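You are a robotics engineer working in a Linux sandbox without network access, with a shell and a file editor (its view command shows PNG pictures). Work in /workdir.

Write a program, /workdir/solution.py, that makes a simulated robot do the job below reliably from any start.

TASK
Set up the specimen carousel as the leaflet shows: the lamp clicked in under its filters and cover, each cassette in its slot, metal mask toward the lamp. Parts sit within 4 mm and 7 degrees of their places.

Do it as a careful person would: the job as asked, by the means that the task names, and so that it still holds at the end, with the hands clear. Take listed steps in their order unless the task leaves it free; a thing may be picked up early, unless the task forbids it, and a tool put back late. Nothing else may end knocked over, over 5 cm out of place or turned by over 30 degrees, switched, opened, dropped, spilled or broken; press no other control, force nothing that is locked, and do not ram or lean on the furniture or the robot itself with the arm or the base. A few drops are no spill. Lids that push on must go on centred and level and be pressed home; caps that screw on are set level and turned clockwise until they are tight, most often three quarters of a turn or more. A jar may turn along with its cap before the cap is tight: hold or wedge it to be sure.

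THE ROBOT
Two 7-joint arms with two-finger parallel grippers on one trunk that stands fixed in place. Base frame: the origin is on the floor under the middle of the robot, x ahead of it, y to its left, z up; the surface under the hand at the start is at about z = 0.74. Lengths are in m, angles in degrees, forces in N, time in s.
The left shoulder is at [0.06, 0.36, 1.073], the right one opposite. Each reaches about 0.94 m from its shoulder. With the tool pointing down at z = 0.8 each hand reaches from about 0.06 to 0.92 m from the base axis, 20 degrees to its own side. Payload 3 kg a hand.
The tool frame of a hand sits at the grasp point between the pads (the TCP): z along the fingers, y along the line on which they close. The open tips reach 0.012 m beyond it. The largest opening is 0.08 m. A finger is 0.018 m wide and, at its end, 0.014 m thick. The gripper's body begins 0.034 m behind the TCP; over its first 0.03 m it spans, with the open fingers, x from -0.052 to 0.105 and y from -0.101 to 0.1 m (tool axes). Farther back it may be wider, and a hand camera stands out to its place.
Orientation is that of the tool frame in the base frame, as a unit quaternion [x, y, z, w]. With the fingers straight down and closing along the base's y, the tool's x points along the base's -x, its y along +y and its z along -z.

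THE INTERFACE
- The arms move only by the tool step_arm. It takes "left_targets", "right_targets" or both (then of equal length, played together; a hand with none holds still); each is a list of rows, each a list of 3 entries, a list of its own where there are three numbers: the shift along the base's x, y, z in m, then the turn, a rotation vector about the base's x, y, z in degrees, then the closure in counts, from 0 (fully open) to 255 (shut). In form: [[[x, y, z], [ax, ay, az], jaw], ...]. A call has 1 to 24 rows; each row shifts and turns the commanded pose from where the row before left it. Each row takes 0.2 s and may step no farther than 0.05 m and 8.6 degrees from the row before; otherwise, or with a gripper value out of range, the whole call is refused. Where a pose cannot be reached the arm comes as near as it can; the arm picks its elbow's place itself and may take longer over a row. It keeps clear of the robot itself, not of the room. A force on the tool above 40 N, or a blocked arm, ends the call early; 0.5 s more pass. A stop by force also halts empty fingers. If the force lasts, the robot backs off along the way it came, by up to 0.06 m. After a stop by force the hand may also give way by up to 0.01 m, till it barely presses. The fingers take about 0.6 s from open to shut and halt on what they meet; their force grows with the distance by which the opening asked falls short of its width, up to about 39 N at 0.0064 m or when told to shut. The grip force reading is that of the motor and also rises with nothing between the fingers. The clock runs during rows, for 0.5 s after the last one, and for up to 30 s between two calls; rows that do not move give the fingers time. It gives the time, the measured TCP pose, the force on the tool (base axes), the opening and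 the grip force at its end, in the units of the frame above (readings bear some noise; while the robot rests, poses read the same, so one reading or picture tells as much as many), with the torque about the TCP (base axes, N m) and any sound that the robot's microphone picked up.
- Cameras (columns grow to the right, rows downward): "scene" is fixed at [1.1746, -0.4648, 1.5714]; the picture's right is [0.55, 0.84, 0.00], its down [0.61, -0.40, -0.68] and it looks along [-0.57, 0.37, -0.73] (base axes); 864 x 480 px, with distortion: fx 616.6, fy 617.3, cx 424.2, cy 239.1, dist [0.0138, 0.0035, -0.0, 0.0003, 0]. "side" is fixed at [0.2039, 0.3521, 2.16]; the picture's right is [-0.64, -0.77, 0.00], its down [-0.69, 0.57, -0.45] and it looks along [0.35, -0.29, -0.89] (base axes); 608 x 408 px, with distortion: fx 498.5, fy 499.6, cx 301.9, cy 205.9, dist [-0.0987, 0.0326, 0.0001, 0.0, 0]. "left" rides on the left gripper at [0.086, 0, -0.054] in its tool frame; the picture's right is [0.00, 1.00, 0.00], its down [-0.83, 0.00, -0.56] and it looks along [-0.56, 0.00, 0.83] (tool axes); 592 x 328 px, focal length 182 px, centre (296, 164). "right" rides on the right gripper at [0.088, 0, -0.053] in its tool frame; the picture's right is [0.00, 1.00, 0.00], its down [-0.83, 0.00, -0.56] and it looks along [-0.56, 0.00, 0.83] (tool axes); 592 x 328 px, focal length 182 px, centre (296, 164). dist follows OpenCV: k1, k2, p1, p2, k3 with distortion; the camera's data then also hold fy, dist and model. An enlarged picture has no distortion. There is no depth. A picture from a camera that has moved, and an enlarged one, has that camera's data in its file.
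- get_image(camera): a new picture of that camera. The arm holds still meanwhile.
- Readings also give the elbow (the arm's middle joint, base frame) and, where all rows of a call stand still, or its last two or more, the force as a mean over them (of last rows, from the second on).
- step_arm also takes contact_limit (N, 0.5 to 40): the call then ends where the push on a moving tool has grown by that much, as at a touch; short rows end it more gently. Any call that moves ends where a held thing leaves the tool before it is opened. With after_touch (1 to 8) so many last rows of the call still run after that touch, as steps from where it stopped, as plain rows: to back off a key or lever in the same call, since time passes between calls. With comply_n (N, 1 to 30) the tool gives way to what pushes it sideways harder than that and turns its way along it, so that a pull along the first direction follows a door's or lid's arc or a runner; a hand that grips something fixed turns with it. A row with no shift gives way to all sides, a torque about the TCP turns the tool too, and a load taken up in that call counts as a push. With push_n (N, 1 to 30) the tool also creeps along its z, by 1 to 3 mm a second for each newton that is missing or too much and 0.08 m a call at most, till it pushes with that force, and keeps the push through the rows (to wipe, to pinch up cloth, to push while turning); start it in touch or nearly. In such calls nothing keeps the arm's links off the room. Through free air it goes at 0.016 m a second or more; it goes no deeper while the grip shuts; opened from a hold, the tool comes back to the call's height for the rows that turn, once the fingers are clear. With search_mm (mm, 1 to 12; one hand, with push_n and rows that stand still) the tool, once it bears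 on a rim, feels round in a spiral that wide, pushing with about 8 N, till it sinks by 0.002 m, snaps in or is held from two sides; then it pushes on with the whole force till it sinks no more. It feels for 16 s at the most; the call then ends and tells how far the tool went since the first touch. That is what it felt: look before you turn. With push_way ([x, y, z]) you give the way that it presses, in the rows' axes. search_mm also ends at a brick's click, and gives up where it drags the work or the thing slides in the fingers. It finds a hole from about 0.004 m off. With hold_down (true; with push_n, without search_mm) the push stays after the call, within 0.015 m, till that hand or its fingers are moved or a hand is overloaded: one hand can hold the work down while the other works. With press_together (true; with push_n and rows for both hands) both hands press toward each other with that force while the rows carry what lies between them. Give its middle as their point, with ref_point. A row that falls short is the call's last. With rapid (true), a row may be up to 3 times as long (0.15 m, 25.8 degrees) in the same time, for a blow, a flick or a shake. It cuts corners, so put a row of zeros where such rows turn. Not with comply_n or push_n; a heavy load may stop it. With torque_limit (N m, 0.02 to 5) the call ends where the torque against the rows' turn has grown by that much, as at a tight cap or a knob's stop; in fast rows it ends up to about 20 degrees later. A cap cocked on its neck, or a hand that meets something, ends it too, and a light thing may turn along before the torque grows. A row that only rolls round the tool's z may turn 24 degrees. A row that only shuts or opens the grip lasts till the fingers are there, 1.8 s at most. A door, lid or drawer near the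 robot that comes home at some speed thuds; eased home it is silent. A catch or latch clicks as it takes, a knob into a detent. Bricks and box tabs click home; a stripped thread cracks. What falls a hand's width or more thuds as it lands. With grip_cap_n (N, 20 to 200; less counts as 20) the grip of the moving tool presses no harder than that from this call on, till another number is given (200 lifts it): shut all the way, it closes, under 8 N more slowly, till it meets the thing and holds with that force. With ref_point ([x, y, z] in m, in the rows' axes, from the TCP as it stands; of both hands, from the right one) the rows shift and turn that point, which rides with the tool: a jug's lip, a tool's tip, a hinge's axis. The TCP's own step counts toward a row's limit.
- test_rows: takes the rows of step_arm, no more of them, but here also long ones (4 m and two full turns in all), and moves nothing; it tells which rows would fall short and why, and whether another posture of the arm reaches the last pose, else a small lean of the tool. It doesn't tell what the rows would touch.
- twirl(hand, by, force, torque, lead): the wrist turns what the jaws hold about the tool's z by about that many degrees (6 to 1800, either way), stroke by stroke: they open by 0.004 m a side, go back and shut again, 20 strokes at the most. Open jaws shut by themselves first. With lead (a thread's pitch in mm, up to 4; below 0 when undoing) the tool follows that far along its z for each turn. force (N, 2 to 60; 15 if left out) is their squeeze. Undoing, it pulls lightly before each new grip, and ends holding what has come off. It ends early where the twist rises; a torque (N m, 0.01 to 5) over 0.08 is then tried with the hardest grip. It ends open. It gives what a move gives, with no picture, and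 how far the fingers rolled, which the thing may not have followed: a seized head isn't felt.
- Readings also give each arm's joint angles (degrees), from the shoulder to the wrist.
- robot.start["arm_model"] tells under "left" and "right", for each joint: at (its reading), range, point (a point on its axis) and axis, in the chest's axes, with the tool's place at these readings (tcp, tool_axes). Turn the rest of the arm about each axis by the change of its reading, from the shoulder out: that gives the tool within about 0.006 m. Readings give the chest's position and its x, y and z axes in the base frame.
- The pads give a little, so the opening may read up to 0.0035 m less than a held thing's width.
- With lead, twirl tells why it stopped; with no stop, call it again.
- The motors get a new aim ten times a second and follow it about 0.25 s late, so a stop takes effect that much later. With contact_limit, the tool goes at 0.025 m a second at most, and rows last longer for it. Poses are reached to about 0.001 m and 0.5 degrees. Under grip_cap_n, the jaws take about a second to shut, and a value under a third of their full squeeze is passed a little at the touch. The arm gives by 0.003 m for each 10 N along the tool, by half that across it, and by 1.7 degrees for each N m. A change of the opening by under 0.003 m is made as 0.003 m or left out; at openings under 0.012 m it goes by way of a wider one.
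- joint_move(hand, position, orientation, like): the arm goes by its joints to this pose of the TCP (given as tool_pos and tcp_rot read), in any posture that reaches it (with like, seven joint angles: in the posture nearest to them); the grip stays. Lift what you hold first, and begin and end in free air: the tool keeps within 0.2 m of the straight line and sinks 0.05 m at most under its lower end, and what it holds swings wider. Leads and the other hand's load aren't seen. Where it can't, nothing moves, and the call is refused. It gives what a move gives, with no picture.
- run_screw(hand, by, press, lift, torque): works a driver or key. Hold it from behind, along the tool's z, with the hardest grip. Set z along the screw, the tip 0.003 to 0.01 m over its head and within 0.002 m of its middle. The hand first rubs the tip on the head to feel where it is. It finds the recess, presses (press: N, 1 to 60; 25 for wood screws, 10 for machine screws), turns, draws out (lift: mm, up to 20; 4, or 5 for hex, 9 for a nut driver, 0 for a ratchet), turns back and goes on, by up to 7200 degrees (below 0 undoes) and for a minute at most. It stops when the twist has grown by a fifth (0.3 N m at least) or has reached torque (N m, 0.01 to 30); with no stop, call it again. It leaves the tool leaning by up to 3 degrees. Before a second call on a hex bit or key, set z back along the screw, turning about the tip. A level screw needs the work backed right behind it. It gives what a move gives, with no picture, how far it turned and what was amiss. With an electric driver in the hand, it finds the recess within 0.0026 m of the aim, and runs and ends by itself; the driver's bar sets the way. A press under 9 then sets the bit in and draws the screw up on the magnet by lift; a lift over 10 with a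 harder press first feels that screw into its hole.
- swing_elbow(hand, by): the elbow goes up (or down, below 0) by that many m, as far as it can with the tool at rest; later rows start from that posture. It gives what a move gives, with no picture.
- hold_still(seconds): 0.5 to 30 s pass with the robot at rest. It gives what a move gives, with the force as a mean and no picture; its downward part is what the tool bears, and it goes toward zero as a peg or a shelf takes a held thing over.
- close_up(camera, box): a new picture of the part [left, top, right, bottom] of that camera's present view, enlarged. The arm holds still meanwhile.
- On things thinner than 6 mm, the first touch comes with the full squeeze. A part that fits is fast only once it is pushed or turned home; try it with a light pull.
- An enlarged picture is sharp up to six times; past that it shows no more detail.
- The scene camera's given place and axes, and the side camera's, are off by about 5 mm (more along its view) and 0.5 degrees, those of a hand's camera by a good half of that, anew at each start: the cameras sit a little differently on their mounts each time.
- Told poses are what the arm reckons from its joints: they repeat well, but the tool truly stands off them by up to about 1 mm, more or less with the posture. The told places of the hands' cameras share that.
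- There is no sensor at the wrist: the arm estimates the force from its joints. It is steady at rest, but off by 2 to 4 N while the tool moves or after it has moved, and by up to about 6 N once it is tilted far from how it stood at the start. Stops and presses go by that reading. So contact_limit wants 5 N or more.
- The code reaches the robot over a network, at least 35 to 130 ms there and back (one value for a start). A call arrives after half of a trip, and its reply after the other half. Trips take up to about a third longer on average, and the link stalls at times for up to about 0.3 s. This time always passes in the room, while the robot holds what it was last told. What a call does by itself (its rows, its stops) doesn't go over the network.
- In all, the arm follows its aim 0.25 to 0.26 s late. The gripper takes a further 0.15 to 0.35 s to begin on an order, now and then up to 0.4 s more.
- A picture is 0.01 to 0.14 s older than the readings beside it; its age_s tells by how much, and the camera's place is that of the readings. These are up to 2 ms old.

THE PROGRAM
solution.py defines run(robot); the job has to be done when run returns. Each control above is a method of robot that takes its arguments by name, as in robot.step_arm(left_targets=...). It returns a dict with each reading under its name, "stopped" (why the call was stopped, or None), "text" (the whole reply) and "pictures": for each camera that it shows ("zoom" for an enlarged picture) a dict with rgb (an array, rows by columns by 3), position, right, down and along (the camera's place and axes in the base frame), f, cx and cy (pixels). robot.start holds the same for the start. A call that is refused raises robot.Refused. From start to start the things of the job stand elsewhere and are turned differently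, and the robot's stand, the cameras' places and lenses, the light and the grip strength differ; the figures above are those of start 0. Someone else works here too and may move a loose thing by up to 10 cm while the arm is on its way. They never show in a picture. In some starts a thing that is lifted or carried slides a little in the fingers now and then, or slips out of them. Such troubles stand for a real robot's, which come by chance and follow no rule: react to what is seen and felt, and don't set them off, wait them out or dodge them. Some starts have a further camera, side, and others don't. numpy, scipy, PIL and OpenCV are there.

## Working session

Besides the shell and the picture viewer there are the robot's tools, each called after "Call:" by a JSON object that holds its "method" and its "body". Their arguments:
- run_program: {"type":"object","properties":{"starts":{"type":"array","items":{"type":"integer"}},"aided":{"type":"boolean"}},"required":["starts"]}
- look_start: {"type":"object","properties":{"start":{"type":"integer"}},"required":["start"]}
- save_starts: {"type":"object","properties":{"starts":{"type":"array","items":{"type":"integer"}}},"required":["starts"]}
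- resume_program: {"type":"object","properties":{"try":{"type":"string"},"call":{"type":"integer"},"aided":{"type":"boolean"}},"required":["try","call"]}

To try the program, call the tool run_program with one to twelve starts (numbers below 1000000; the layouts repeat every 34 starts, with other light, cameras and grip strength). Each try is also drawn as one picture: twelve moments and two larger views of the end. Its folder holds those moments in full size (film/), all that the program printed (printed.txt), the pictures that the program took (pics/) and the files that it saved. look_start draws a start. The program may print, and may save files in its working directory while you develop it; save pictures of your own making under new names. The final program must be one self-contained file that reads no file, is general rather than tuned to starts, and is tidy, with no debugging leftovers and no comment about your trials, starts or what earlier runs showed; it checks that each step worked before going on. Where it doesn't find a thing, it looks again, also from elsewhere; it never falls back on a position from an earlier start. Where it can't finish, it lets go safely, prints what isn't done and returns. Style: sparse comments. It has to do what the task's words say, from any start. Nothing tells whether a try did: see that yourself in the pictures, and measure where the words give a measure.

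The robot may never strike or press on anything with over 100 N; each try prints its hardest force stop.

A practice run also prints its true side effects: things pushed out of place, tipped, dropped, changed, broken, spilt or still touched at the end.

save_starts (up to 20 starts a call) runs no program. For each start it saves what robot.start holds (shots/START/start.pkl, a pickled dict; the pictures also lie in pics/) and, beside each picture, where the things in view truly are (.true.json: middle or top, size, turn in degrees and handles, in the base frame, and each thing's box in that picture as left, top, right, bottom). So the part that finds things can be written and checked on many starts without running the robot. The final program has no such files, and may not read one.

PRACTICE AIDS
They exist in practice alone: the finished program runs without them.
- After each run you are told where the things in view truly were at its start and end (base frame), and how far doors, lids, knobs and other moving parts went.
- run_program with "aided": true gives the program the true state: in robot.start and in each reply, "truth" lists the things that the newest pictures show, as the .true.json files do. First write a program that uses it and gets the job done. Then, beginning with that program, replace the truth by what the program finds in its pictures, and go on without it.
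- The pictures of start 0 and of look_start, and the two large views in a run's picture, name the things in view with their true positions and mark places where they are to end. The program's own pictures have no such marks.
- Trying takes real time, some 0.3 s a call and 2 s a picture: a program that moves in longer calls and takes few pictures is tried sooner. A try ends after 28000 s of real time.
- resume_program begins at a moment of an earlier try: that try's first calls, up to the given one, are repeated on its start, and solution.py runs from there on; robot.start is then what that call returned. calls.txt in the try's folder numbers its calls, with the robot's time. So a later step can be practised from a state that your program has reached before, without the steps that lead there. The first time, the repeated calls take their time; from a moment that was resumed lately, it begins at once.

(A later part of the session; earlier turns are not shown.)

Call:
{"method": "run_program", "body": {"starts": [0,1,2,3,4,5,6,7,8,9,10,23], "aided": true}}

```text
start 0: the program ran to its end; ended at 897 s after 680 calls; force stops 0; side effects: none; picture: runs/015_start0/film.png
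truly, at the start (base frame, m): specimen carousel middle [0.655, -0.04, 0.769], turned -84.0 degrees; panel cassette middle [0.747, -0.379, 0.754], turned -174.0 degrees; swatch cassette middle [0.619, -0.453, 0.757], turned -167.0 degrees; swatch cassette middle [0.762, -0.315, 0.764], turned 106.0 degrees; swatch cassette middle [0.681, -0.243, 0.753], turned -16.0 degrees; swatch cassette middle [0.618, -0.185, 0.752], turned -104.0 degrees; swatch cassette middle [0.515, -0.226, 0.756], turned 171.0 degrees; swatch cassette middle [0.778, -0.238, 0.752], turned 167.0 degrees; swatch cassette middle [0.589, -0.292, 0.751], turned 13.0 degrees; swatch cassette middle [0.521, -0.454, 0.753], turned 15.0 degrees; narrow filter middle [0.661, 0.171, 0.792], turned -41.0 degrees; wide filter middle [0.405, 0.194, 0.796], turned -100.0 degrees; lamp cover middle [0.734, 0.17, 0.759], turned -1.0 degrees; xenon lamp middle [0.665, 0.255, 0.791], turned -90.0 degrees; parts tray middle [0.635, 0.2, 0.749], turned -90.0 degrees; leaflet middle [0.89, 0.255, 0.873], turned -90.0 degrees
truly, at the end (base frame, m): specimen carousel middle [0.655, -0.039, 0.769], turned -84.0 degrees; panel cassette middle [0.59, -0.071, 0.83], turned 116.0 degrees; swatch cassette middle [0.626, -0.105, 0.83], turned 156.0 degrees; swatch cassette middle [0.677, -0.112, 0.83], turned -164.0 degrees; swatch cassette middle [0.717, -0.081, 0.83], turned -124.0 degrees; swatch cassette middle [0.73, -0.032, 0.83], turned -84.0 degrees; swatch cassette middle [0.709, 0.015, 0.83], turned -45.0 degrees; swatch cassette middle [0.663, 0.036, 0.83], turned -4.0 degrees; swatch cassette middle [0.613, 0.022, 0.83], turned 36.0 degrees; swatch cassette middle [0.583, -0.021, 0.83], turned 75.0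 degrees; narrow filter middle [0.657, -0.039, 0.829], turned -61.0 degrees; wide filter middle [0.656, -0.039, 0.831], turned -140.0 degrees; lamp cover middle [0.657, -0.038, 0.893], turned -26.0 degrees; xenon lamp middle [0.656, -0.039, 0.83], turned -113.0 degrees
sim 896 real 843 cpu 89 troubles 1 OFF: red 3.3mm 4deg

start 1: the program ran to its end; ended at 940 s after 746 calls; force stops 0; side effects: none; picture: runs/015_start1/film.png
truly, at the start (base frame, m): specimen carousel middle [0.655, 0.031, 0.769], turned 9.0 degrees; panel cassette middle [0.709, 0.291, 0.751], turned 11.0 degrees; swatch cassette middle [0.592, 0.46, 0.763], turned -18.0 degrees; swatch cassette middle [0.724, 0.177, 0.754], turned 55.0 degrees; swatch cassette middle [0.513, 0.375, 0.751], turned 168.0 degrees; swatch cassette middle [0.598, 0.352, 0.758], turned -80.0 degrees; swatch cassette middle [0.778, 0.336, 0.754], turned -1.0 degrees; swatch cassette middle [0.623, 0.262, 0.751], turned 12.0 degrees; swatch cassette middle [0.72, 0.222, 0.801], turned 145.0 degrees; swatch cassette middle [0.856, 0.373, 0.746], turned 24.0 degrees; narrow filter middle [0.675, -0.17, 0.792], turned -137.0 degrees; wide filter middle [0.74, -0.255, 0.801], turned 90.0 degrees; lamp cover middle [0.56, -0.267, 0.759], turned -84.0 degrees; xenon lamp middle [0.635, -0.255, 0.791], turned 90.0 degrees; leaflet middle [0.409, -0.255, 0.873], turned 90.0 degrees; parts tray middle [0.665, -0.2, 0.749], turned 90.0 degrees
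truly, at the end (base frame, m): specimen carousel middle [0.655, 0.031, 0.769], turned 8.0 degrees; panel cassette middle [0.691, -0.034, 0.83], turned -152.0 degrees; swatch cassette middle [0.726, 0.004, 0.83], turned -111.0 degrees; swatch cassette middle [0.727, 0.056, 0.83], turned -72.0 degrees; swatch cassette middle [0.694, 0.097, 0.83], turned -31.0 degrees; swatch cassette middle [0.644, 0.107, 0.83], turned 8.0 degrees; swatch cassette middle [0.598, 0.082, 0.83], turned 48.0 degrees; swatch cassette middle [0.579, 0.034, 0.83], turned 89.0 degrees; swatch cassette middle [0.596, -0.015, 0.83], turned 129.0 degrees; swatch cassette middle [0.64, -0.042, 0.83], turned 168.0 degrees; narrow filter middle [0.656, 0.032, 0.829], turned -144.0 degrees; wide filter middle [0.655, 0.033, 0.831], turned 123.0 degrees; lamp cover middle [0.655, 0.033, 0.893], turned -85.0 degrees; leaflet middle [0.409, -0.255, 0.873], turned 90.0 degrees
sim 940 real 973 cpu 109 troubles 1 ALL IN PLACE

start 2: the program ran to its end; ended at 727 s after 591 calls; force stops 0; side effects: gs tee was pushed out of place; picture: runs/015_start2/film.png
truly, at the start (base frame, m): specimen carousel middle [0.68, -0.092, 0.769], turned -167.0 degrees; panel cassette middle [0.494, 0.223, 0.76], turned 94.0 degrees; swatch cassette middle [0.657, 0.164, 0.756], turned 144.0 degrees; swatch cassette middle [0.756, 0.139, 0.754], turned -131.0 degrees; swatch cassette middle [0.526, 0.276, 0.756], turned 159.0 degrees; swatch cassette middle [0.484, 0.031, 0.746], turned -101.0 degrees; swatch cassette middle [0.55, 0.092, 0.753], turned 156.0 degrees; swatch cassette middle [0.628, 0.214, 0.765], turned 34.0 degrees; swatch cassette middle [0.645, 0.047, 0.758], turned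 16.0 degrees; swatch cassette middle [0.791, 0.251, 0.75], turned 55.0 degrees; narrow filter middle [0.66, -0.315, 0.792], turned 52.0 degrees; wide filter middle [0.693, -0.407, 0.801], turned 88.0 degrees; lamp cover middle [0.547, -0.307, 0.759], turned 78.0 degrees; xenon lamp middle [0.588, -0.403, 0.791], turned 88.0 degrees; parts tray middle [0.615, 0.16, 0.75], turned 78.0 degrees; leaflet middle [0.364, -0.427, 0.873], turned 89.0 degrees
truly, at the end (base frame, m): specimen carousel middle [0.68, -0.092, 0.769], turned -167.0 degrees; panel cassette middle [0.639, -0.031, 0.83], turned 33.0 degrees; swatch cassette middle [0.607, -0.072, 0.83], turned 73.0 degrees; swatch cassette middle [0.611, -0.124, 0.83], turned 113.0 degrees; swatch cassette middle [0.358, 0.002, 0.767], turned -60.0 degrees; swatch cassette middle [0.698, -0.167, 0.83], turned -166.0 degrees; swatch cassette middle [0.741, -0.139, 0.83], turned -126.0 degrees; swatch cassette middle [0.628, 0.215, 0.764], turned 35.0 degrees; swatch cassette middle [0.646, 0.048, 0.758], turned 15.0 degrees; swatch cassette middle [0.791, 0.252, 0.75], turned 54.0 degrees; narrow filter middle [0.68, -0.094, 0.829], turned 71.0 degrees; wide filter middle [0.68, -0.094, 0.831], turned 131.0 degrees; lamp cover middle [0.68, -0.093, 0.893], turned 60.0 degrees; leaflet middle [0.364, -0.427, 0.873], turned 89.0 degrees
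sim 727 real 1670 cpu 84 troubles 9 OFF: yellow 336.8mm 147deg, blue 336.9mm 122deg, pink 146.0mm 94deg, teal 299.3mm 90deg

start 3: the program ran to its end; ended at 704 s after 597 calls; force stops 0; side effects: none; picture: runs/015_start3/film.png
truly, at the start (base frame, m): specimen carousel middle [0.725, -0.055, 0.769], turned -90.0 degrees; panel cassette middle [0.763, -0.264, 0.761], turned 67.0 degrees; swatch cassette middle [0.781, -0.217, 0.753], turned -161.0 degrees; swatch cassette middle [0.65, -0.235, 0.801], turned -90.0 degrees; swatch cassette middle [0.727, -0.391, 0.765], turned -159.0 degrees; swatch cassette middle [0.876, -0.211, 0.752], turned -175.0 degrees; swatch cassette middle [0.739, -0.442, 0.757], turned -130.0 degrees; swatch cassette middle [0.685, -0.351, 0.755], turned -14.0 degrees; swatch cassette middle [0.842, -0.326, 0.76], turned 111.0 degrees; swatch cassette middle [0.589, -0.425, 0.752], turned 29.0 degrees; narrow filter middle [0.783, 0.078, 0.787], turned 13.0 degrees; wide filter middle [0.559, 0.226, 0.796], turned -100.0 degrees; lamp cover middle [0.776, 0.235, 0.759], turned -87.0 degrees; xenon lamp middle [0.742, 0.29, 0.791], turned -88.0 degrees; parts tray middle [0.714, 0.234, 0.749], turned -88.0 degrees; teal t-shirt middle [0.779, -0.547, 0.77], its own corners (two of the hem, then the upper outer ends) [[0.79, -0.578, 0.748], [0.797, -0.552, 0.741], [0.867, -0.488, 0.741], [0.679, -0.573, 0.742]], the middle of its top edge [0.762, -0.503, 0.742], 22% lying open
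truly, at the end (base frame, m): specimen carousel middle [0.725, -0.055, 0.769], turned -90.0 degrees; panel cassette middle [0.655, -0.081, 0.83], turned 110.0 degrees; swatch cassette middle [0.688, -0.121, 0.83], turned 150.0 degrees; swatch cassette middle [0.74, -0.13, 0.83], turned -170.0 degrees; swatch cassette middle [0.42, -0.028, 0.745], turned -150.0 degrees; swatch cassette middle [0.877, -0.211, 0.752], turned -175.0 degrees; swatch cassette middle [0.784, -0.006, 0.83], turned -50.0 degrees; swatch cassette middle [0.679, -0.349, 0.751], turned -5.0 degrees; swatch cassette middle [0.841, -0.327, 0.76], turned 110.0 degrees; swatch cassette middle [0.587, -0.426, 0.752], turned 27.0 degrees; narrow filter middle [0.726, -0.054, 0.829], turned -7.0 degrees; wide filter middle [0.726, -0.055, 0.831], turned -105.0 degrees; lamp cover middle [0.726, -0.055, 0.893], turned -34.0 degrees
sim 703 real 760 cpu 94 troubles 9 OFF: yellow 382.1mm 88deg, purple 189.7mm 88deg, blue 382.1mm 89deg, pink 377.2mm 102deg, teal 410.3mm 90deg

start 4: the program ran to its end; ended at 1016 s after 881 calls; force stops 0; side effects: none; picture: runs/015_start4/film.png
truly, at the start (base frame, m): specimen carousel middle [0.745, -0.023, 0.769], turned 89.0 degrees; panel cassette middle [0.697, 0.285, 0.753], turned -16.0 degrees; swatch cassette middle [0.58, 0.168, 0.76], turned -113.0 degrees; swatch cassette middle [0.715, 0.201, 0.765], turned 54.0 degrees; swatch cassette middle [0.56, 0.31, 0.765], turned -131.0 degrees; swatch cassette middle [0.598, 0.212, 0.761], turned 49.0 degrees; swatch cassette middle [0.706, 0.147, 0.753], turned 152.0 degrees; swatch cassette middle [0.526, 0.094, 0.754], turned -85.0 degrees; swatch cassette middle [0.513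, 0.306, 0.751], turned 161.0 degrees; swatch cassette middle [0.737, 0.306, 0.765], turned -169.0 degrees; narrow filter middle [0.704, -0.428, 0.787], turned 94.0 degrees; wide filter middle [0.889, -0.288, 0.796], turned -165.0 degrees; lamp cover middle [0.572, -0.248, 0.759], turned 94.0 degrees; xenon lamp middle [0.635, -0.355, 0.791], turned 90.0 degrees; parts tray middle [0.665, 0.21, 0.75], turned 90.0 degrees; leaflet middle [0.409, -0.322, 0.873], turned 89.0 degrees
truly, at the end (base frame, m): specimen carousel middle [0.745, -0.023, 0.769], turned 89.0 degrees; panel cassette middle [0.812, 0.0, 0.83], turned -71.0 degrees; swatch cassette middle [0.783, 0.042, 0.83], turned -31.0 degrees; swatch cassette middle [0.732, 0.053, 0.83], turned 9.0 degrees; swatch cassette middle [0.687, 0.028, 0.83], turned 49.0 degrees; swatch cassette middle [0.667, -0.02, 0.83], turned 88.0 degrees; swatch cassette middle [0.684, -0.07, 0.83], turned 129.0 degrees; swatch cassette middle [0.728, -0.097, 0.83], turned 169.0 degrees; swatch cassette middle [0.78, -0.089, 0.83], turned -151.0 degrees; swatch cassette middle [0.814, -0.05, 0.83], turned -111.0 degrees; narrow filter middle [0.744, -0.023, 0.829], turned 111.0 degrees; wide filter middle [0.743, -0.023, 0.831], turned -135.0 degrees; lamp cover middle [0.743, -0.023, 0.893], turned 53.0 degrees; leaflet middle [0.409, -0.322, 0.873], turned 89.0 degrees
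sim 1016 real 1015 cpu 120 troubles 3 OFF: black 3.8mm 4deg

start 5: the program ran to its end; ended at 428 s after 406 calls; force stops 0; side effects: none; picture: runs/015_start5/film.png
truly, at the start (base frame, m): specimen carousel middle [0.701, 0.015, 0.769], turned -169.0 degrees; panel cassette middle [0.687, -0.336, 0.801], turned -90.0 degrees; swatch cassette middle [0.64, -0.172, 0.754], turned 11.0 degrees; swatch cassette middle [0.6, -0.185, 0.801], turned -90.0 degrees; swatch cassette middle [0.54, -0.293, 0.754], turned 63.0 degrees; swatch cassette middle [0.649, -0.291, 0.785], turned 51.0 degrees; swatch cassette middle [0.762, -0.218, 0.801], turned 126.0 degrees; swatch cassette middle [0.711, -0.297, 0.751], turned 179.0 degrees; swatch cassette middle [0.749, -0.266, 0.763], turned -137.0 degrees; swatch cassette middle [0.6, -0.335, 0.801], turned -90.0 degrees; narrow filter middle [0.668, 0.229, 0.792], turned 14.0 degrees; wide filter middle [0.61, 0.305, 0.801], turned -90.0 degrees; lamp cover middle [0.642, 0.383, 0.755], turned 62.0 degrees; xenon lamp middle [0.715, 0.305, 0.791], turned -90.0 degrees; parts tray middle [0.685, 0.25, 0.749], turned -90.0 degrees; parts tray middle [0.685, -0.26, 0.75], turned -90.0 degrees
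truly, at the end (base frame, m): specimen carousel middle [0.701, 0.015, 0.769], turned -169.0 degrees; panel cassette middle [0.687, -0.336, 0.801], turned -90.0 degrees; swatch cassette middle [0.64, -0.172, 0.754], turned 11.0 degrees; swatch cassette middle [0.421, 0.03, 0.745], turned 60.0 degrees; swatch cassette middle [0.54, -0.293, 0.754], turned 63.0 degrees; swatch cassette middle [0.649, -0.291, 0.785], turned 51.0 degrees; swatch cassette middle [0.762, -0.218, 0.801], turned 126.0 degrees; swatch cassette middle [0.711, -0.297, 0.751], turned 179.0 degrees; swatch cassette middle [0.749, -0.266, 0.763], turned -137.0 degrees; swatch cassette middle [0.6, -0.335, 0.801], turned -90.0 degrees; narrow filter middle [0.668, 0.229, 0.792], turned 14.0 degrees; wide filter middle [0.61, 0.305, 0.801], turned -90.0 degrees; lamp cover middle [0.642, 0.383, 0.755], turned 62.0 degrees; xenon lamp middle [0.731, 0.068, 0.786], turned 155.0 degrees
sim 428 real 553 cpu 90 troubles 9 OFF: black 416.4mm 121deg, red 223.8mm 93deg, green 230.1mm 88deg, yellow 280.9mm 88deg, purple 243.6mm 140deg, orange 186.0mm 105deg, blue 328.5mm 92

start 6: the program ran to its end; ended at 893 s after 715 calls; force stops 0; side effects: none; picture: runs/015_start6/film.png
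truly, at the start (base frame, m): specimen carousel middle [0.531, 0.118, 0.769], turned 83.0 degrees; panel cassette middle [0.571, -0.172, 0.762], turned 38.0 degrees; swatch cassette middle [0.657, -0.155, 0.768], turned -70.0 degrees; swatch cassette middle [0.579, -0.081, 0.765], turned 79.0 degrees; swatch cassette middle [0.718, -0.259, 0.764], turned -11.0 degrees; swatch cassette middle [0.58, -0.16, 0.767], turned 160.0 degrees; swatch cassette middle [0.582, -0.062, 0.754], turned 41.0 degrees; swatch cassette middle [0.664, -0.24, 0.752], turned 178.0 degrees; swatch cassette middle [0.718, -0.123, 0.758], turned 83.0 degrees; swatch cassette middle [0.567, -0.254, 0.761], turned 4.0 degrees; narrow filter middle [0.618, 0.319, 0.792], turned -163.0 degrees; wide filter middle [0.417, 0.321, 0.796], turned 85.0 degrees; lamp cover middle [0.691, 0.34, 0.759], turned 134.0 degrees; xenon lamp middle [0.672, 0.411, 0.791], turned -91.0 degrees; parts tray middle [0.635, -0.16, 0.75], turned -90.0 degrees; parts tray middle [0.641, 0.356, 0.749], turned -91.0 degrees
truly, at the end (base frame, m): specimen carousel middle [0.531, 0.118, 0.769], turned 83.0 degrees; panel cassette middle [0.603, 0.136, 0.83], turned -77.0 degrees; swatch cassette middle [0.573, 0.177, 0.83], turned -37.0 degrees; swatch cassette middle [0.526, 0.194, 0.83], turned 4.0 degrees; swatch cassette middle [0.478, 0.173, 0.83], turned 43.0 degrees; swatch cassette middle [0.455, 0.127, 0.83], turned 83.0 degrees; swatch cassette middle [0.466, 0.077, 0.83], turned 123.0 degrees; swatch cassette middle [0.508, 0.046, 0.83], turned 163.0 degrees; swatch cassette middle [0.559, 0.049, 0.83], turned -157.0 degrees; swatch cassette middle [0.597, 0.084, 0.83], turned -117.0 degrees; narrow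 filter middle [0.53, 0.119, 0.829], turned 176.0 degrees; wide filter middle [0.529, 0.119, 0.831], turned 54.0 degrees; lamp cover middle [0.529, 0.118, 0.893], turned 92.0 degrees; xenon lamp middle [0.53, 0.118, 0.83], turned -118.0 degrees
sim 893 real 878 cpu 90 troubles 2 ALL IN PLACE

start 7: the program ran to its end; ended at 848 s after 791 calls; force stops 0; side effects: gs tee was pushed out of place; picture: runs/015_start7/film.png
truly, at the start (base frame, m): specimen carousel middle [0.638, 0.089, 0.769], turned 12.0 degrees; panel cassette middle [0.772, -0.121, 0.759], turned 71.0 degrees; swatch cassette middle [0.776, -0.187, 0.754], turned 32.0 degrees; swatch cassette middle [0.562, -0.103, 0.764], turned -173.0 degrees; swatch cassette middle [0.662, -0.278, 0.757], turned 1.0 degrees; swatch cassette middle [0.59, -0.206, 0.751], turned -160.0 degrees; swatch cassette middle [0.483, -0.137, 0.752], turned 119.0 degrees; swatch cassette middle [0.669, -0.241, 0.76], turned -9.0 degrees; swatch cassette middle [0.643, -0.124, 0.757], turned -84.0 degrees; swatch cassette middle [0.538, -0.294, 0.754], turned -46.0 degrees; narrow filter middle [0.669, 0.345, 0.792], turned -111.0 degrees; wide filter middle [0.535, 0.386, 0.801], turned -87.0 degrees; lamp cover middle [0.716, 0.265, 0.759], turned 38.0 degrees; xenon lamp middle [0.639, 0.392, 0.791], turned -87.0 degrees; teal t-shirt middle [0.679, -0.396, 0.771], its own corners (two of the hem, then the upper outer ends) [[0.69, -0.428, 0.749], [0.697, -0.402, 0.741], [0.764, -0.337, 0.741], [0.579, -0.423, 0.742]], the middle of its top edge [0.661, -0.352, 0.742], 22% lying open; parts tray middle [0.635, -0.16, 0.75], turned -90.0 degrees
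truly, at the end (base frame, m): specimen carousel middle [0.638, 0.089, 0.769], turned 12.0 degrees; panel cassette middle [0.676, 0.029, 0.83], turned -148.0 degrees; swatch cassette middle [0.71, 0.067, 0.83], turned -108.0 degrees; swatch cassette middle [0.705, 0.117, 0.83], turned -68.0 degrees; swatch cassette middle [0.348, 0.208, 0.756], turned 26.0 degrees; swatch cassette middle [0.622, 0.164, 0.83], turned 12.0 degrees; swatch cassette middle [0.581, 0.136, 0.83], turned 52.0 degrees; swatch cassette middle [0.449, 0.06, 0.746], turned 30.0 degrees; swatch cassette middle [0.39, -0.031, 0.745], turned -120.0 degrees; swatch cassette middle [0.54, -0.296, 0.753], turned -48.0 degrees; narrow filter middle [0.638, 0.091, 0.829], turned -138.0 degrees; wide filter middle [0.637, 0.09, 0.831], turned -135.0 degrees; lamp cover middle [0.637, 0.09, 0.893], turned 11.0 degrees
sim 848 real 1991 cpu 127 troubles 15 OFF: black 3.6mm 4deg, green 3.7mm 4deg, yellow 337.5mm 96deg, orange 3.4mm 4deg, blue 143.3mm 89deg, pink 220.8mm 108deg, teal 332.2mm 140deg

start 8: the program ran to its end; ended at 900 s after 820 calls; force stops 0; side effects: none; picture: runs/015_start8/film.png
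truly, at the start (base frame, m): specimen carousel middle [0.663, -0.052, 0.769], turned -107.0 degrees; panel cassette middle [0.87, -0.265, 0.745], turned -122.0 degrees; swatch cassette middle [0.574, -0.254, 0.754], turned -178.0 degrees; swatch cassette middle [0.637, -0.299, 0.751], turned 16.0 degrees; swatch cassette middle [0.72, -0.398, 0.753], turned -19.0 degrees; swatch cassette middle [0.668, -0.251, 0.76], turned 8.0 degrees; swatch cassette middle [0.717, -0.391, 0.765], turned 63.0 degrees; swatch cassette middle [0.748, -0.34, 0.762], turned 26.0 degrees; swatch cassette middle [0.709, -0.276, 0.76], turned -6.0 degrees; swatch cassette middle [0.571, -0.378, 0.755], turned 178.0 degrees; narrow filter middle [0.744, 0.109, 0.792], turned 70.0 degrees; wide filter middle [0.462, 0.176, 0.796], turned -107.0 degrees; lamp cover middle [0.774, 0.242, 0.759], turned -9.0 degrees; xenon lamp middle [0.717, 0.251, 0.791], turned -90.0 degrees; parts tray middle [0.687, 0.196, 0.749], turned -90.0 degrees; parts tray middle [0.685, -0.31, 0.75], turned -90.0 degrees
truly, at the end (base frame, m): specimen carousel middle [0.663, -0.052, 0.769], turned -107.0 degrees; panel cassette middle [0.589, -0.058, 0.83], turned 93.0 degrees; swatch cassette middle [0.61, -0.105, 0.83], turned 133.0 degrees; swatch cassette middle [0.656, -0.128, 0.83], turned 173.0 degrees; swatch cassette middle [0.36, 0.149, 0.746], turned -120.0 degrees; swatch cassette middle [0.737, -0.075, 0.83], turned -107.0 degrees; swatch cassette middle [0.734, -0.023, 0.83], turned -67.0 degrees; swatch cassette middle [0.36, -0.06, 0.746], turned 90.0 degrees; swatch cassette middle [0.451, 0.001, 0.746], turned 29.0 degrees; swatch cassette middle [0.574, -0.377, 0.755], turned 177.0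 degrees; narrow filter middle [0.665, -0.053, 0.829], turned 47.0 degrees; wide filter middle [0.664, -0.052, 0.831], turned -72.0 degrees; lamp cover middle [0.664, -0.053, 0.893], turned -51.0 degrees
sim 900 real 914 cpu 111 troubles 9 OFF: yellow 443.8mm 89deg, blue 357.2mm 117deg, pink 214.5mm 89deg, teal 379.0mm 124deg

start 9: the program ran to its end; ended at 967 s after 810 calls; force stops 0; side effects: none; picture: runs/015_start9/film.png
truly, at the start (base frame, m): specimen carousel middle [0.673, -0.034, 0.769], turned -94.0 degrees; panel cassette middle [0.605, -0.176, 0.752], turned -106.0 degrees; swatch cassette middle [0.688, -0.207, 0.755], turned 146.0 degrees; swatch cassette middle [0.657, -0.237, 0.763], turned 84.0 degrees; swatch cassette middle [0.49, -0.343, 0.753], turned -104.0 degrees; swatch cassette middle [0.742, -0.242, 0.801], turned 149.0 degrees; swatch cassette middle [0.672, -0.334, 0.751], turned -12.0 degrees; swatch cassette middle [0.675, -0.453, 0.759], turned 34.0 degrees; swatch cassette middle [0.778, -0.411, 0.753], turned 27.0 degrees; swatch cassette middle [0.388, -0.393, 0.746], turned 4.0 degrees; narrow filter middle [0.727, 0.229, 0.792], turned 90.0 degrees; wide filter middle [0.566, 0.192, 0.801], turned -112.0 degrees; lamp cover middle [0.731, 0.124, 0.759], turned 51.0 degrees; xenon lamp middle [0.665, 0.256, 0.791], turned -93.0 degrees; parts tray middle [0.633, 0.202, 0.749], turned -93.0 degrees; leaflet middle [0.89, 0.255, 0.873], turned -90.0 degrees
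truly, at the end (base frame, m): specimen carousel middle [0.673, -0.034, 0.769], turned -94.0 degrees; panel cassette middle [0.602, -0.055, 0.83], turned 106.0 degrees; swatch cassette middle [0.634, -0.094, 0.83], turned 146.0 degrees; swatch cassette middle [0.682, -0.106, 0.83], turned -174.0 degrees; swatch cassette middle [0.729, -0.086, 0.83], turned -134.0 degrees; swatch cassette middle [0.75, -0.039, 0.83], turned -94.0 degrees; swatch cassette middle [0.735, 0.01, 0.83], turned -54.0 degrees; swatch cassette middle [0.692, 0.039, 0.83], turned -14.0 degrees; swatch cassette middle [0.642, 0.031, 0.83], turned 26.0 degrees; swatch cassette middle [0.605, -0.004, 0.83], turned 66.0 degrees; narrow filter middle [0.674, -0.034, 0.829], turned 75.0 degrees; wide filter middle [0.675, -0.034, 0.831], turned -163.0 degrees; lamp cover middle [0.675, -0.034, 0.893], turned 26.0 degrees; xenon lamp middle [0.674, -0.034, 0.83], turned -109.0 degrees
sim 967 real 969 cpu 106 troubles 3 OFF: red 3.7mm 4deg, green 3.7mm 4deg, pink 3.3mm 4deg

start 10: the program ran to its end; ended at 967 s after 822 calls; force stops 0; side effects: none; picture: runs/015_start10/film.png
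truly, at the start (base frame, m): specimen carousel middle [0.725, -0.005, 0.769], turned -90.0 degrees; panel cassette middle [0.766, -0.279, 0.76], turned 6.0 degrees; swatch cassette middle [0.673, -0.218, 0.758], turned 109.0 degrees; swatch cassette middle [0.758, -0.154, 0.755], turned 54.0 degrees; swatch cassette middle [0.82, -0.338, 0.802], turned -90.0 degrees; swatch cassette middle [0.593, -0.172, 0.754], turned -47.0 degrees; swatch cassette middle [0.849, -0.235, 0.754], turned -176.0 degrees; swatch cassette middle [0.878, -0.345, 0.753], turned 155.0 degrees; swatch cassette middle [0.8, -0.299, 0.759], turned 89.0 degrees; swatch cassette middle [0.593, -0.313, 0.754], turned -41.0 degrees; narrow filter middle [0.638, 0.124, 0.787], turned 108.0 degrees; wide filter middle [0.66, 0.305, 0.801], turned -90.0 degrees; lamp cover middle [0.739, 0.233, 0.759], turned 26.0 degrees; xenon lamp middle [0.765, 0.305, 0.791], turned -90.0 degrees; parts tray middle [0.735, 0.25, 0.749], turned -90.0 degrees; parts tray middle [0.735, -0.26, 0.75], turned -90.0 degrees
truly, at the end (base frame, m): specimen carousel middle [0.725, -0.005, 0.769], turned -90.0 degrees; panel cassette middle [0.657, -0.031, 0.83], turned 110.0 degrees; swatch cassette middle [0.69, -0.068, 0.83], turned 150.0 degrees; swatch cassette middle [0.738, -0.078, 0.83], turned -170.0 degrees; swatch cassette middle [0.784, -0.053, 0.83], turned -130.0 degrees; swatch cassette middle [0.802, -0.005, 0.83], turned -90.0 degrees; swatch cassette middle [0.782, 0.042, 0.83], turned -50.0 degrees; swatch cassette middle [0.878, -0.345, 0.753], turned 155.0 degrees; swatch cassette middle [0.689, 0.061, 0.83], turned 30.0 degrees; swatch cassette middle [0.654, 0.021, 0.83], turned 70.0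 degrees; narrow filter middle [0.726, -0.005, 0.829], turned 104.0 degrees; wide filter middle [0.726, -0.006, 0.831], turned -94.0 degrees; lamp cover middle [0.726, -0.006, 0.893], turned 0.0 degrees
sim 967 real 1003 cpu 139 troubles 9 OFF: red 3.2mm 4deg, orange 3.3mm 4deg, blue 444.0mm 165deg

start 23: the program ran to its end; ended at 996 s after 820 calls; force stops 0; side effects: none; picture: runs/015_start23/film.png
truly, at the start (base frame, m): specimen carousel middle [0.586, 0.059, 0.769], turned -95.0 degrees; panel cassette middle [0.608, -0.33, 0.755], turned -126.0 degrees; swatch cassette middle [0.726, -0.215, 0.765], turned 171.0 degrees; swatch cassette middle [0.616, -0.161, 0.764], turned 87.0 degrees; swatch cassette middle [0.676, -0.344, 0.76], turned -18.0 degrees; swatch cassette middle [0.61, -0.111, 0.754], turned -14.0 degrees; swatch cassette middle [0.738, -0.137, 0.761], turned 84.0 degrees; swatch cassette middle [0.664, -0.205, 0.751], turned -179.0 degrees; swatch cassette middle [0.589, -0.228, 0.751], turned -165.0 degrees; swatch cassette middle [0.515, -0.351, 0.752], turned -62.0 degrees; narrow filter middle [0.715, 0.316, 0.792], turned -82.0 degrees; wide filter middle [0.544, 0.357, 0.801], turned -88.0 degrees; lamp cover middle [0.726, 0.249, 0.759], turned -89.0 degrees; xenon lamp middle [0.649, 0.36, 0.791], turned -88.0 degrees; parts tray middle [0.621, 0.305, 0.749], turned -88.0 degrees; parts tray middle [0.635, -0.21, 0.75], turned -90.0 degrees
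truly, at the end (base frame, m): specimen carousel middle [0.586, 0.059, 0.769], turned -95.0 degrees; panel cassette middle [0.514, 0.04, 0.83], turned 104.0 degrees; swatch cassette middle [0.544, -0.003, 0.83], turned 144.0 degrees; swatch cassette middle [0.594, -0.017, 0.83], turned -176.0 degrees; swatch cassette middle [0.641, 0.004, 0.83], turned -135.0 degrees; swatch cassette middle [0.663, 0.051, 0.83], turned -96.0 degrees; swatch cassette middle [0.649, 0.102, 0.83], turned -56.0 degrees; swatch cassette middle [0.608, 0.131, 0.83], turned -15.0 degrees; swatch cassette middle [0.555, 0.127, 0.83], turned 24.0 degrees; swatch cassette middle [0.519, 0.091, 0.83], turned 65.0 degrees; narrow filter middle [0.587, 0.059, 0.829], turned -89.0 degrees; wide filter middle [0.586, 0.058, 0.831], turned -133.0 degrees; lamp cover middle [0.586, 0.058, 0.893], turned -100.0 degrees
sim 996 real 983 cpu 97 troubles 5 ALL IN PLACE
```

```bash
cd /workdir && ls && wc -l src/*.py && ls runs | tail -20
```

```text
__pycache__
build.py
collect.py
data
dev.py
ds.py
ed.py
kin0.py
lib.py
m1.py
m2.py
m3.py
m4.py
meas.py
mk.sh
mock.py
mont.py
pics
rec.py
runs
shots
solution.py
src
start0
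t_a.py
t_blue.py
t_dbg.py
t_dims.py
t_kin.py
t_near.py
t_order.py
t_ov.py
t_rack.py
t_ring.py
t_s.py
t_show.py
t_stand.py
t_top.py
t_vis.py
ts.sh
tv.sh
v
xp.py
  151 src/a_geometry.py
  250 src/b_arm.py
  331 src/c_shapes.py
  125 src/d_camera.py
  286 src/e_vision.py
  166 src/f_plan.py
  594 src/g_job.py
 1903 total
012_start23
012_start5
013_start0
014_start0
015_start0
015_start1
015_start10
015_start2
015_start23
015_start3
015_start4
015_start5
015_start6
015_start7
015_start8
015_start9
D0_start0
D1_start1
D2_start2
D9_start9
```

```bash
cd /workdir && for n in 2 3 5 7 8 10; do echo "== $n"; grep -E '!!|REFUSED|way_out' runs/015_start$n/log.txt | cut -c1-220; done
```

```text
== 2
 282.3 !! the fingers missed the red cassette
 579.8     way_out [ 0.  0. 20.] [-18.1 -46.6   0. ]
 606.1 !! the right hand missed the yellow cassette
 620.9 !! the right hand missed the yellow cassette
 635.2 !! the right hand missed the yellow cassette
 650.6 !! the right hand missed the yellow cassette
 666.0 !! the right hand missed the yellow cassette
 681.2 !! the right hand missed the yellow cassette
 696.4 !! the right hand missed the yellow cassette
 711.6 !! the right hand missed the yellow cassette
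 727.0 !! Not done: yellow cassette, teal cassette, pink cassette, blue cassette
== 3
 118.2 !! the left arm fell short: out of reach
 147.7 !! the lamp didn't go home
 156.9 !! the lamp didn't go in
 184.9 !! the lamp didn't go home
 286.0 !! the fingers missed the cover
 294.1 !! the cover isn't where it was
 649.5 !! no hand gets at the purple cassette
 672.7 !! no hand gets at the purple cassette
 695.3 !! no hand gets at the purple cassette
 703.4 !! Not done: purple cassette, yellow cassette, teal cassette, pink cassette, blue cassette
== 5
 130.2 !! the left arm fell short: out of reach
 161.5 !! the left arm fell short: out of reach
 181.0 !! the lamp has shifted in the hand
 188.0 !! the lamp has shifted in the hand
 269.0 !! the lamp wasn't found
 298.7 !! no hand gets at the lamp
 323.0 !! no hand gets at the lamp
 349.6 !! no hand gets at the lamp
 392.7 !! the green cassette didn't go in
 427.6 !! Not done: lamp, narrow filter, wide filter, cover, green cassette, red cassette, black cassette, orange cassette, purple cassette, yellow cassette, teal cassette, pink cassette, blue cassette
== 7
 348.2    REFUSED joint_move it found no way there; nothing moved right [ 64.1   7.4 111.7] [ 29.2  18.6  -0.3  99.8  74.3  50.2 -10.3] from [array([-24.7, -42.1,  -0.2, 143.6,  -0.2,  78.3, -68.7]), array([  19. ,   58.
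 471.1    REFUSED joint_move it found no way there; nothing moved right [42.  -2.4 85.9] [  36.9   12.1    1.2  142.    98.    33.6 -142.5] from [array([-25.2, -41.9,   0. , 143.4,   0.3,  78.5, -69. ]), array([ 36.3,  1
 649.2     way_out [0. 0. 8.] [-0.2 12.   0. ]
 681.6 !! the carousel isn't where it was
 686.5 !! no clear way for the right arm
 688.0 !! no clear way for the right arm
 689.3 !! no clear way for the right arm
 702.4 !! the carousel wasn't found
 713.8 !! no clear way for the right arm
 715.9 !! no clear way for the right arm
 717.5 !! the right arm fell short: out of reach
 734.5 !! the carousel wasn't found
 744.6 !! no clear way for the right arm
 746.5 !! no clear way for the right arm
 747.9 !! the right arm fell short: out of reach
 764.8 !! the carousel wasn't found
 777.8 !! no clear way for the right arm
 779.6 !! no clear way for the right arm
 848.2 !! Not done: yellow cassette, teal cassette, pink cassette, blue cassette
== 8
 109.2 !! the left arm fell short: out of reach
 489.0    REFUSED joint_move it found no way there; nothing moved right [ 73.    3.1 127.1] [ 28.6  19.3  -3.1  80.7  48.7  43.2 -59.9] from [array([-25. , -41.9,   0. , 143.6,   0.2,  78.3,  68.7]), array([  10.5,   61.
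 746.5    REFUSED joint_move it found no way there; nothing moved right [ 71.1 -12.3 104.2] [  -0.6   55.4    7.5   54.3   58.2  110.8 -118.1] from [array([-25.2, -42. ,   0.3, 143.5,   0. ,  78.5, -68.7]), array([ -7.6,
 761.3 !! the carousel isn't where it was
 779.2 !! the carousel isn't where it was
 801.3 !! the carousel isn't where it was
 806.2 !! no clear way for the left arm
 820.3 !! the carousel isn't where it was
 844.0 !! the carousel isn't where it was
 849.0 !! no clear way for the left arm
 864.4 !! the carousel isn't where it was
 900.2 !! Not done: yellow cassette, teal cassette, pink cassette, blue cassette
== 10
 534.8    REFUSED joint_move it found no way there; nothing moved left [ 78.1  -4.9 131.4] [ 27.7  30.4  -0.5  60.1  26.   42.  -89.2] from [array([ 33.6,   7.5,   3.5, 143.6,  98.6,  37.6,  28.6]), array([-25.9, -41.7, 
 610.0 !! the right hand missed the purple cassette
 625.5 !! the right hand missed the purple cassette
 641.3 !! the right hand missed the purple cassette
 660.6    REFUSED joint_move it found no way there; nothing moved right [ 72.   -0.5 122.7] [  30.8   27.5   -0.1   62.7  -10.7   72.6 -147.7] from [array([-25.3, -42.2,   0.1, 143.7,   0.1,  78.2, -69.1]), array([ 21. ,
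 839.7 !! no hand gets at the blue cassette
 862.0 !! no hand gets at the blue cassette
 883.2 !! no hand gets at the blue cassette
 907.1 !! no hand gets at the blue cassette
 932.9 !! no hand gets at the blue cassette
 958.6 !! no hand gets at the blue cassette
 966.9 !! Not done: blue cassette
```

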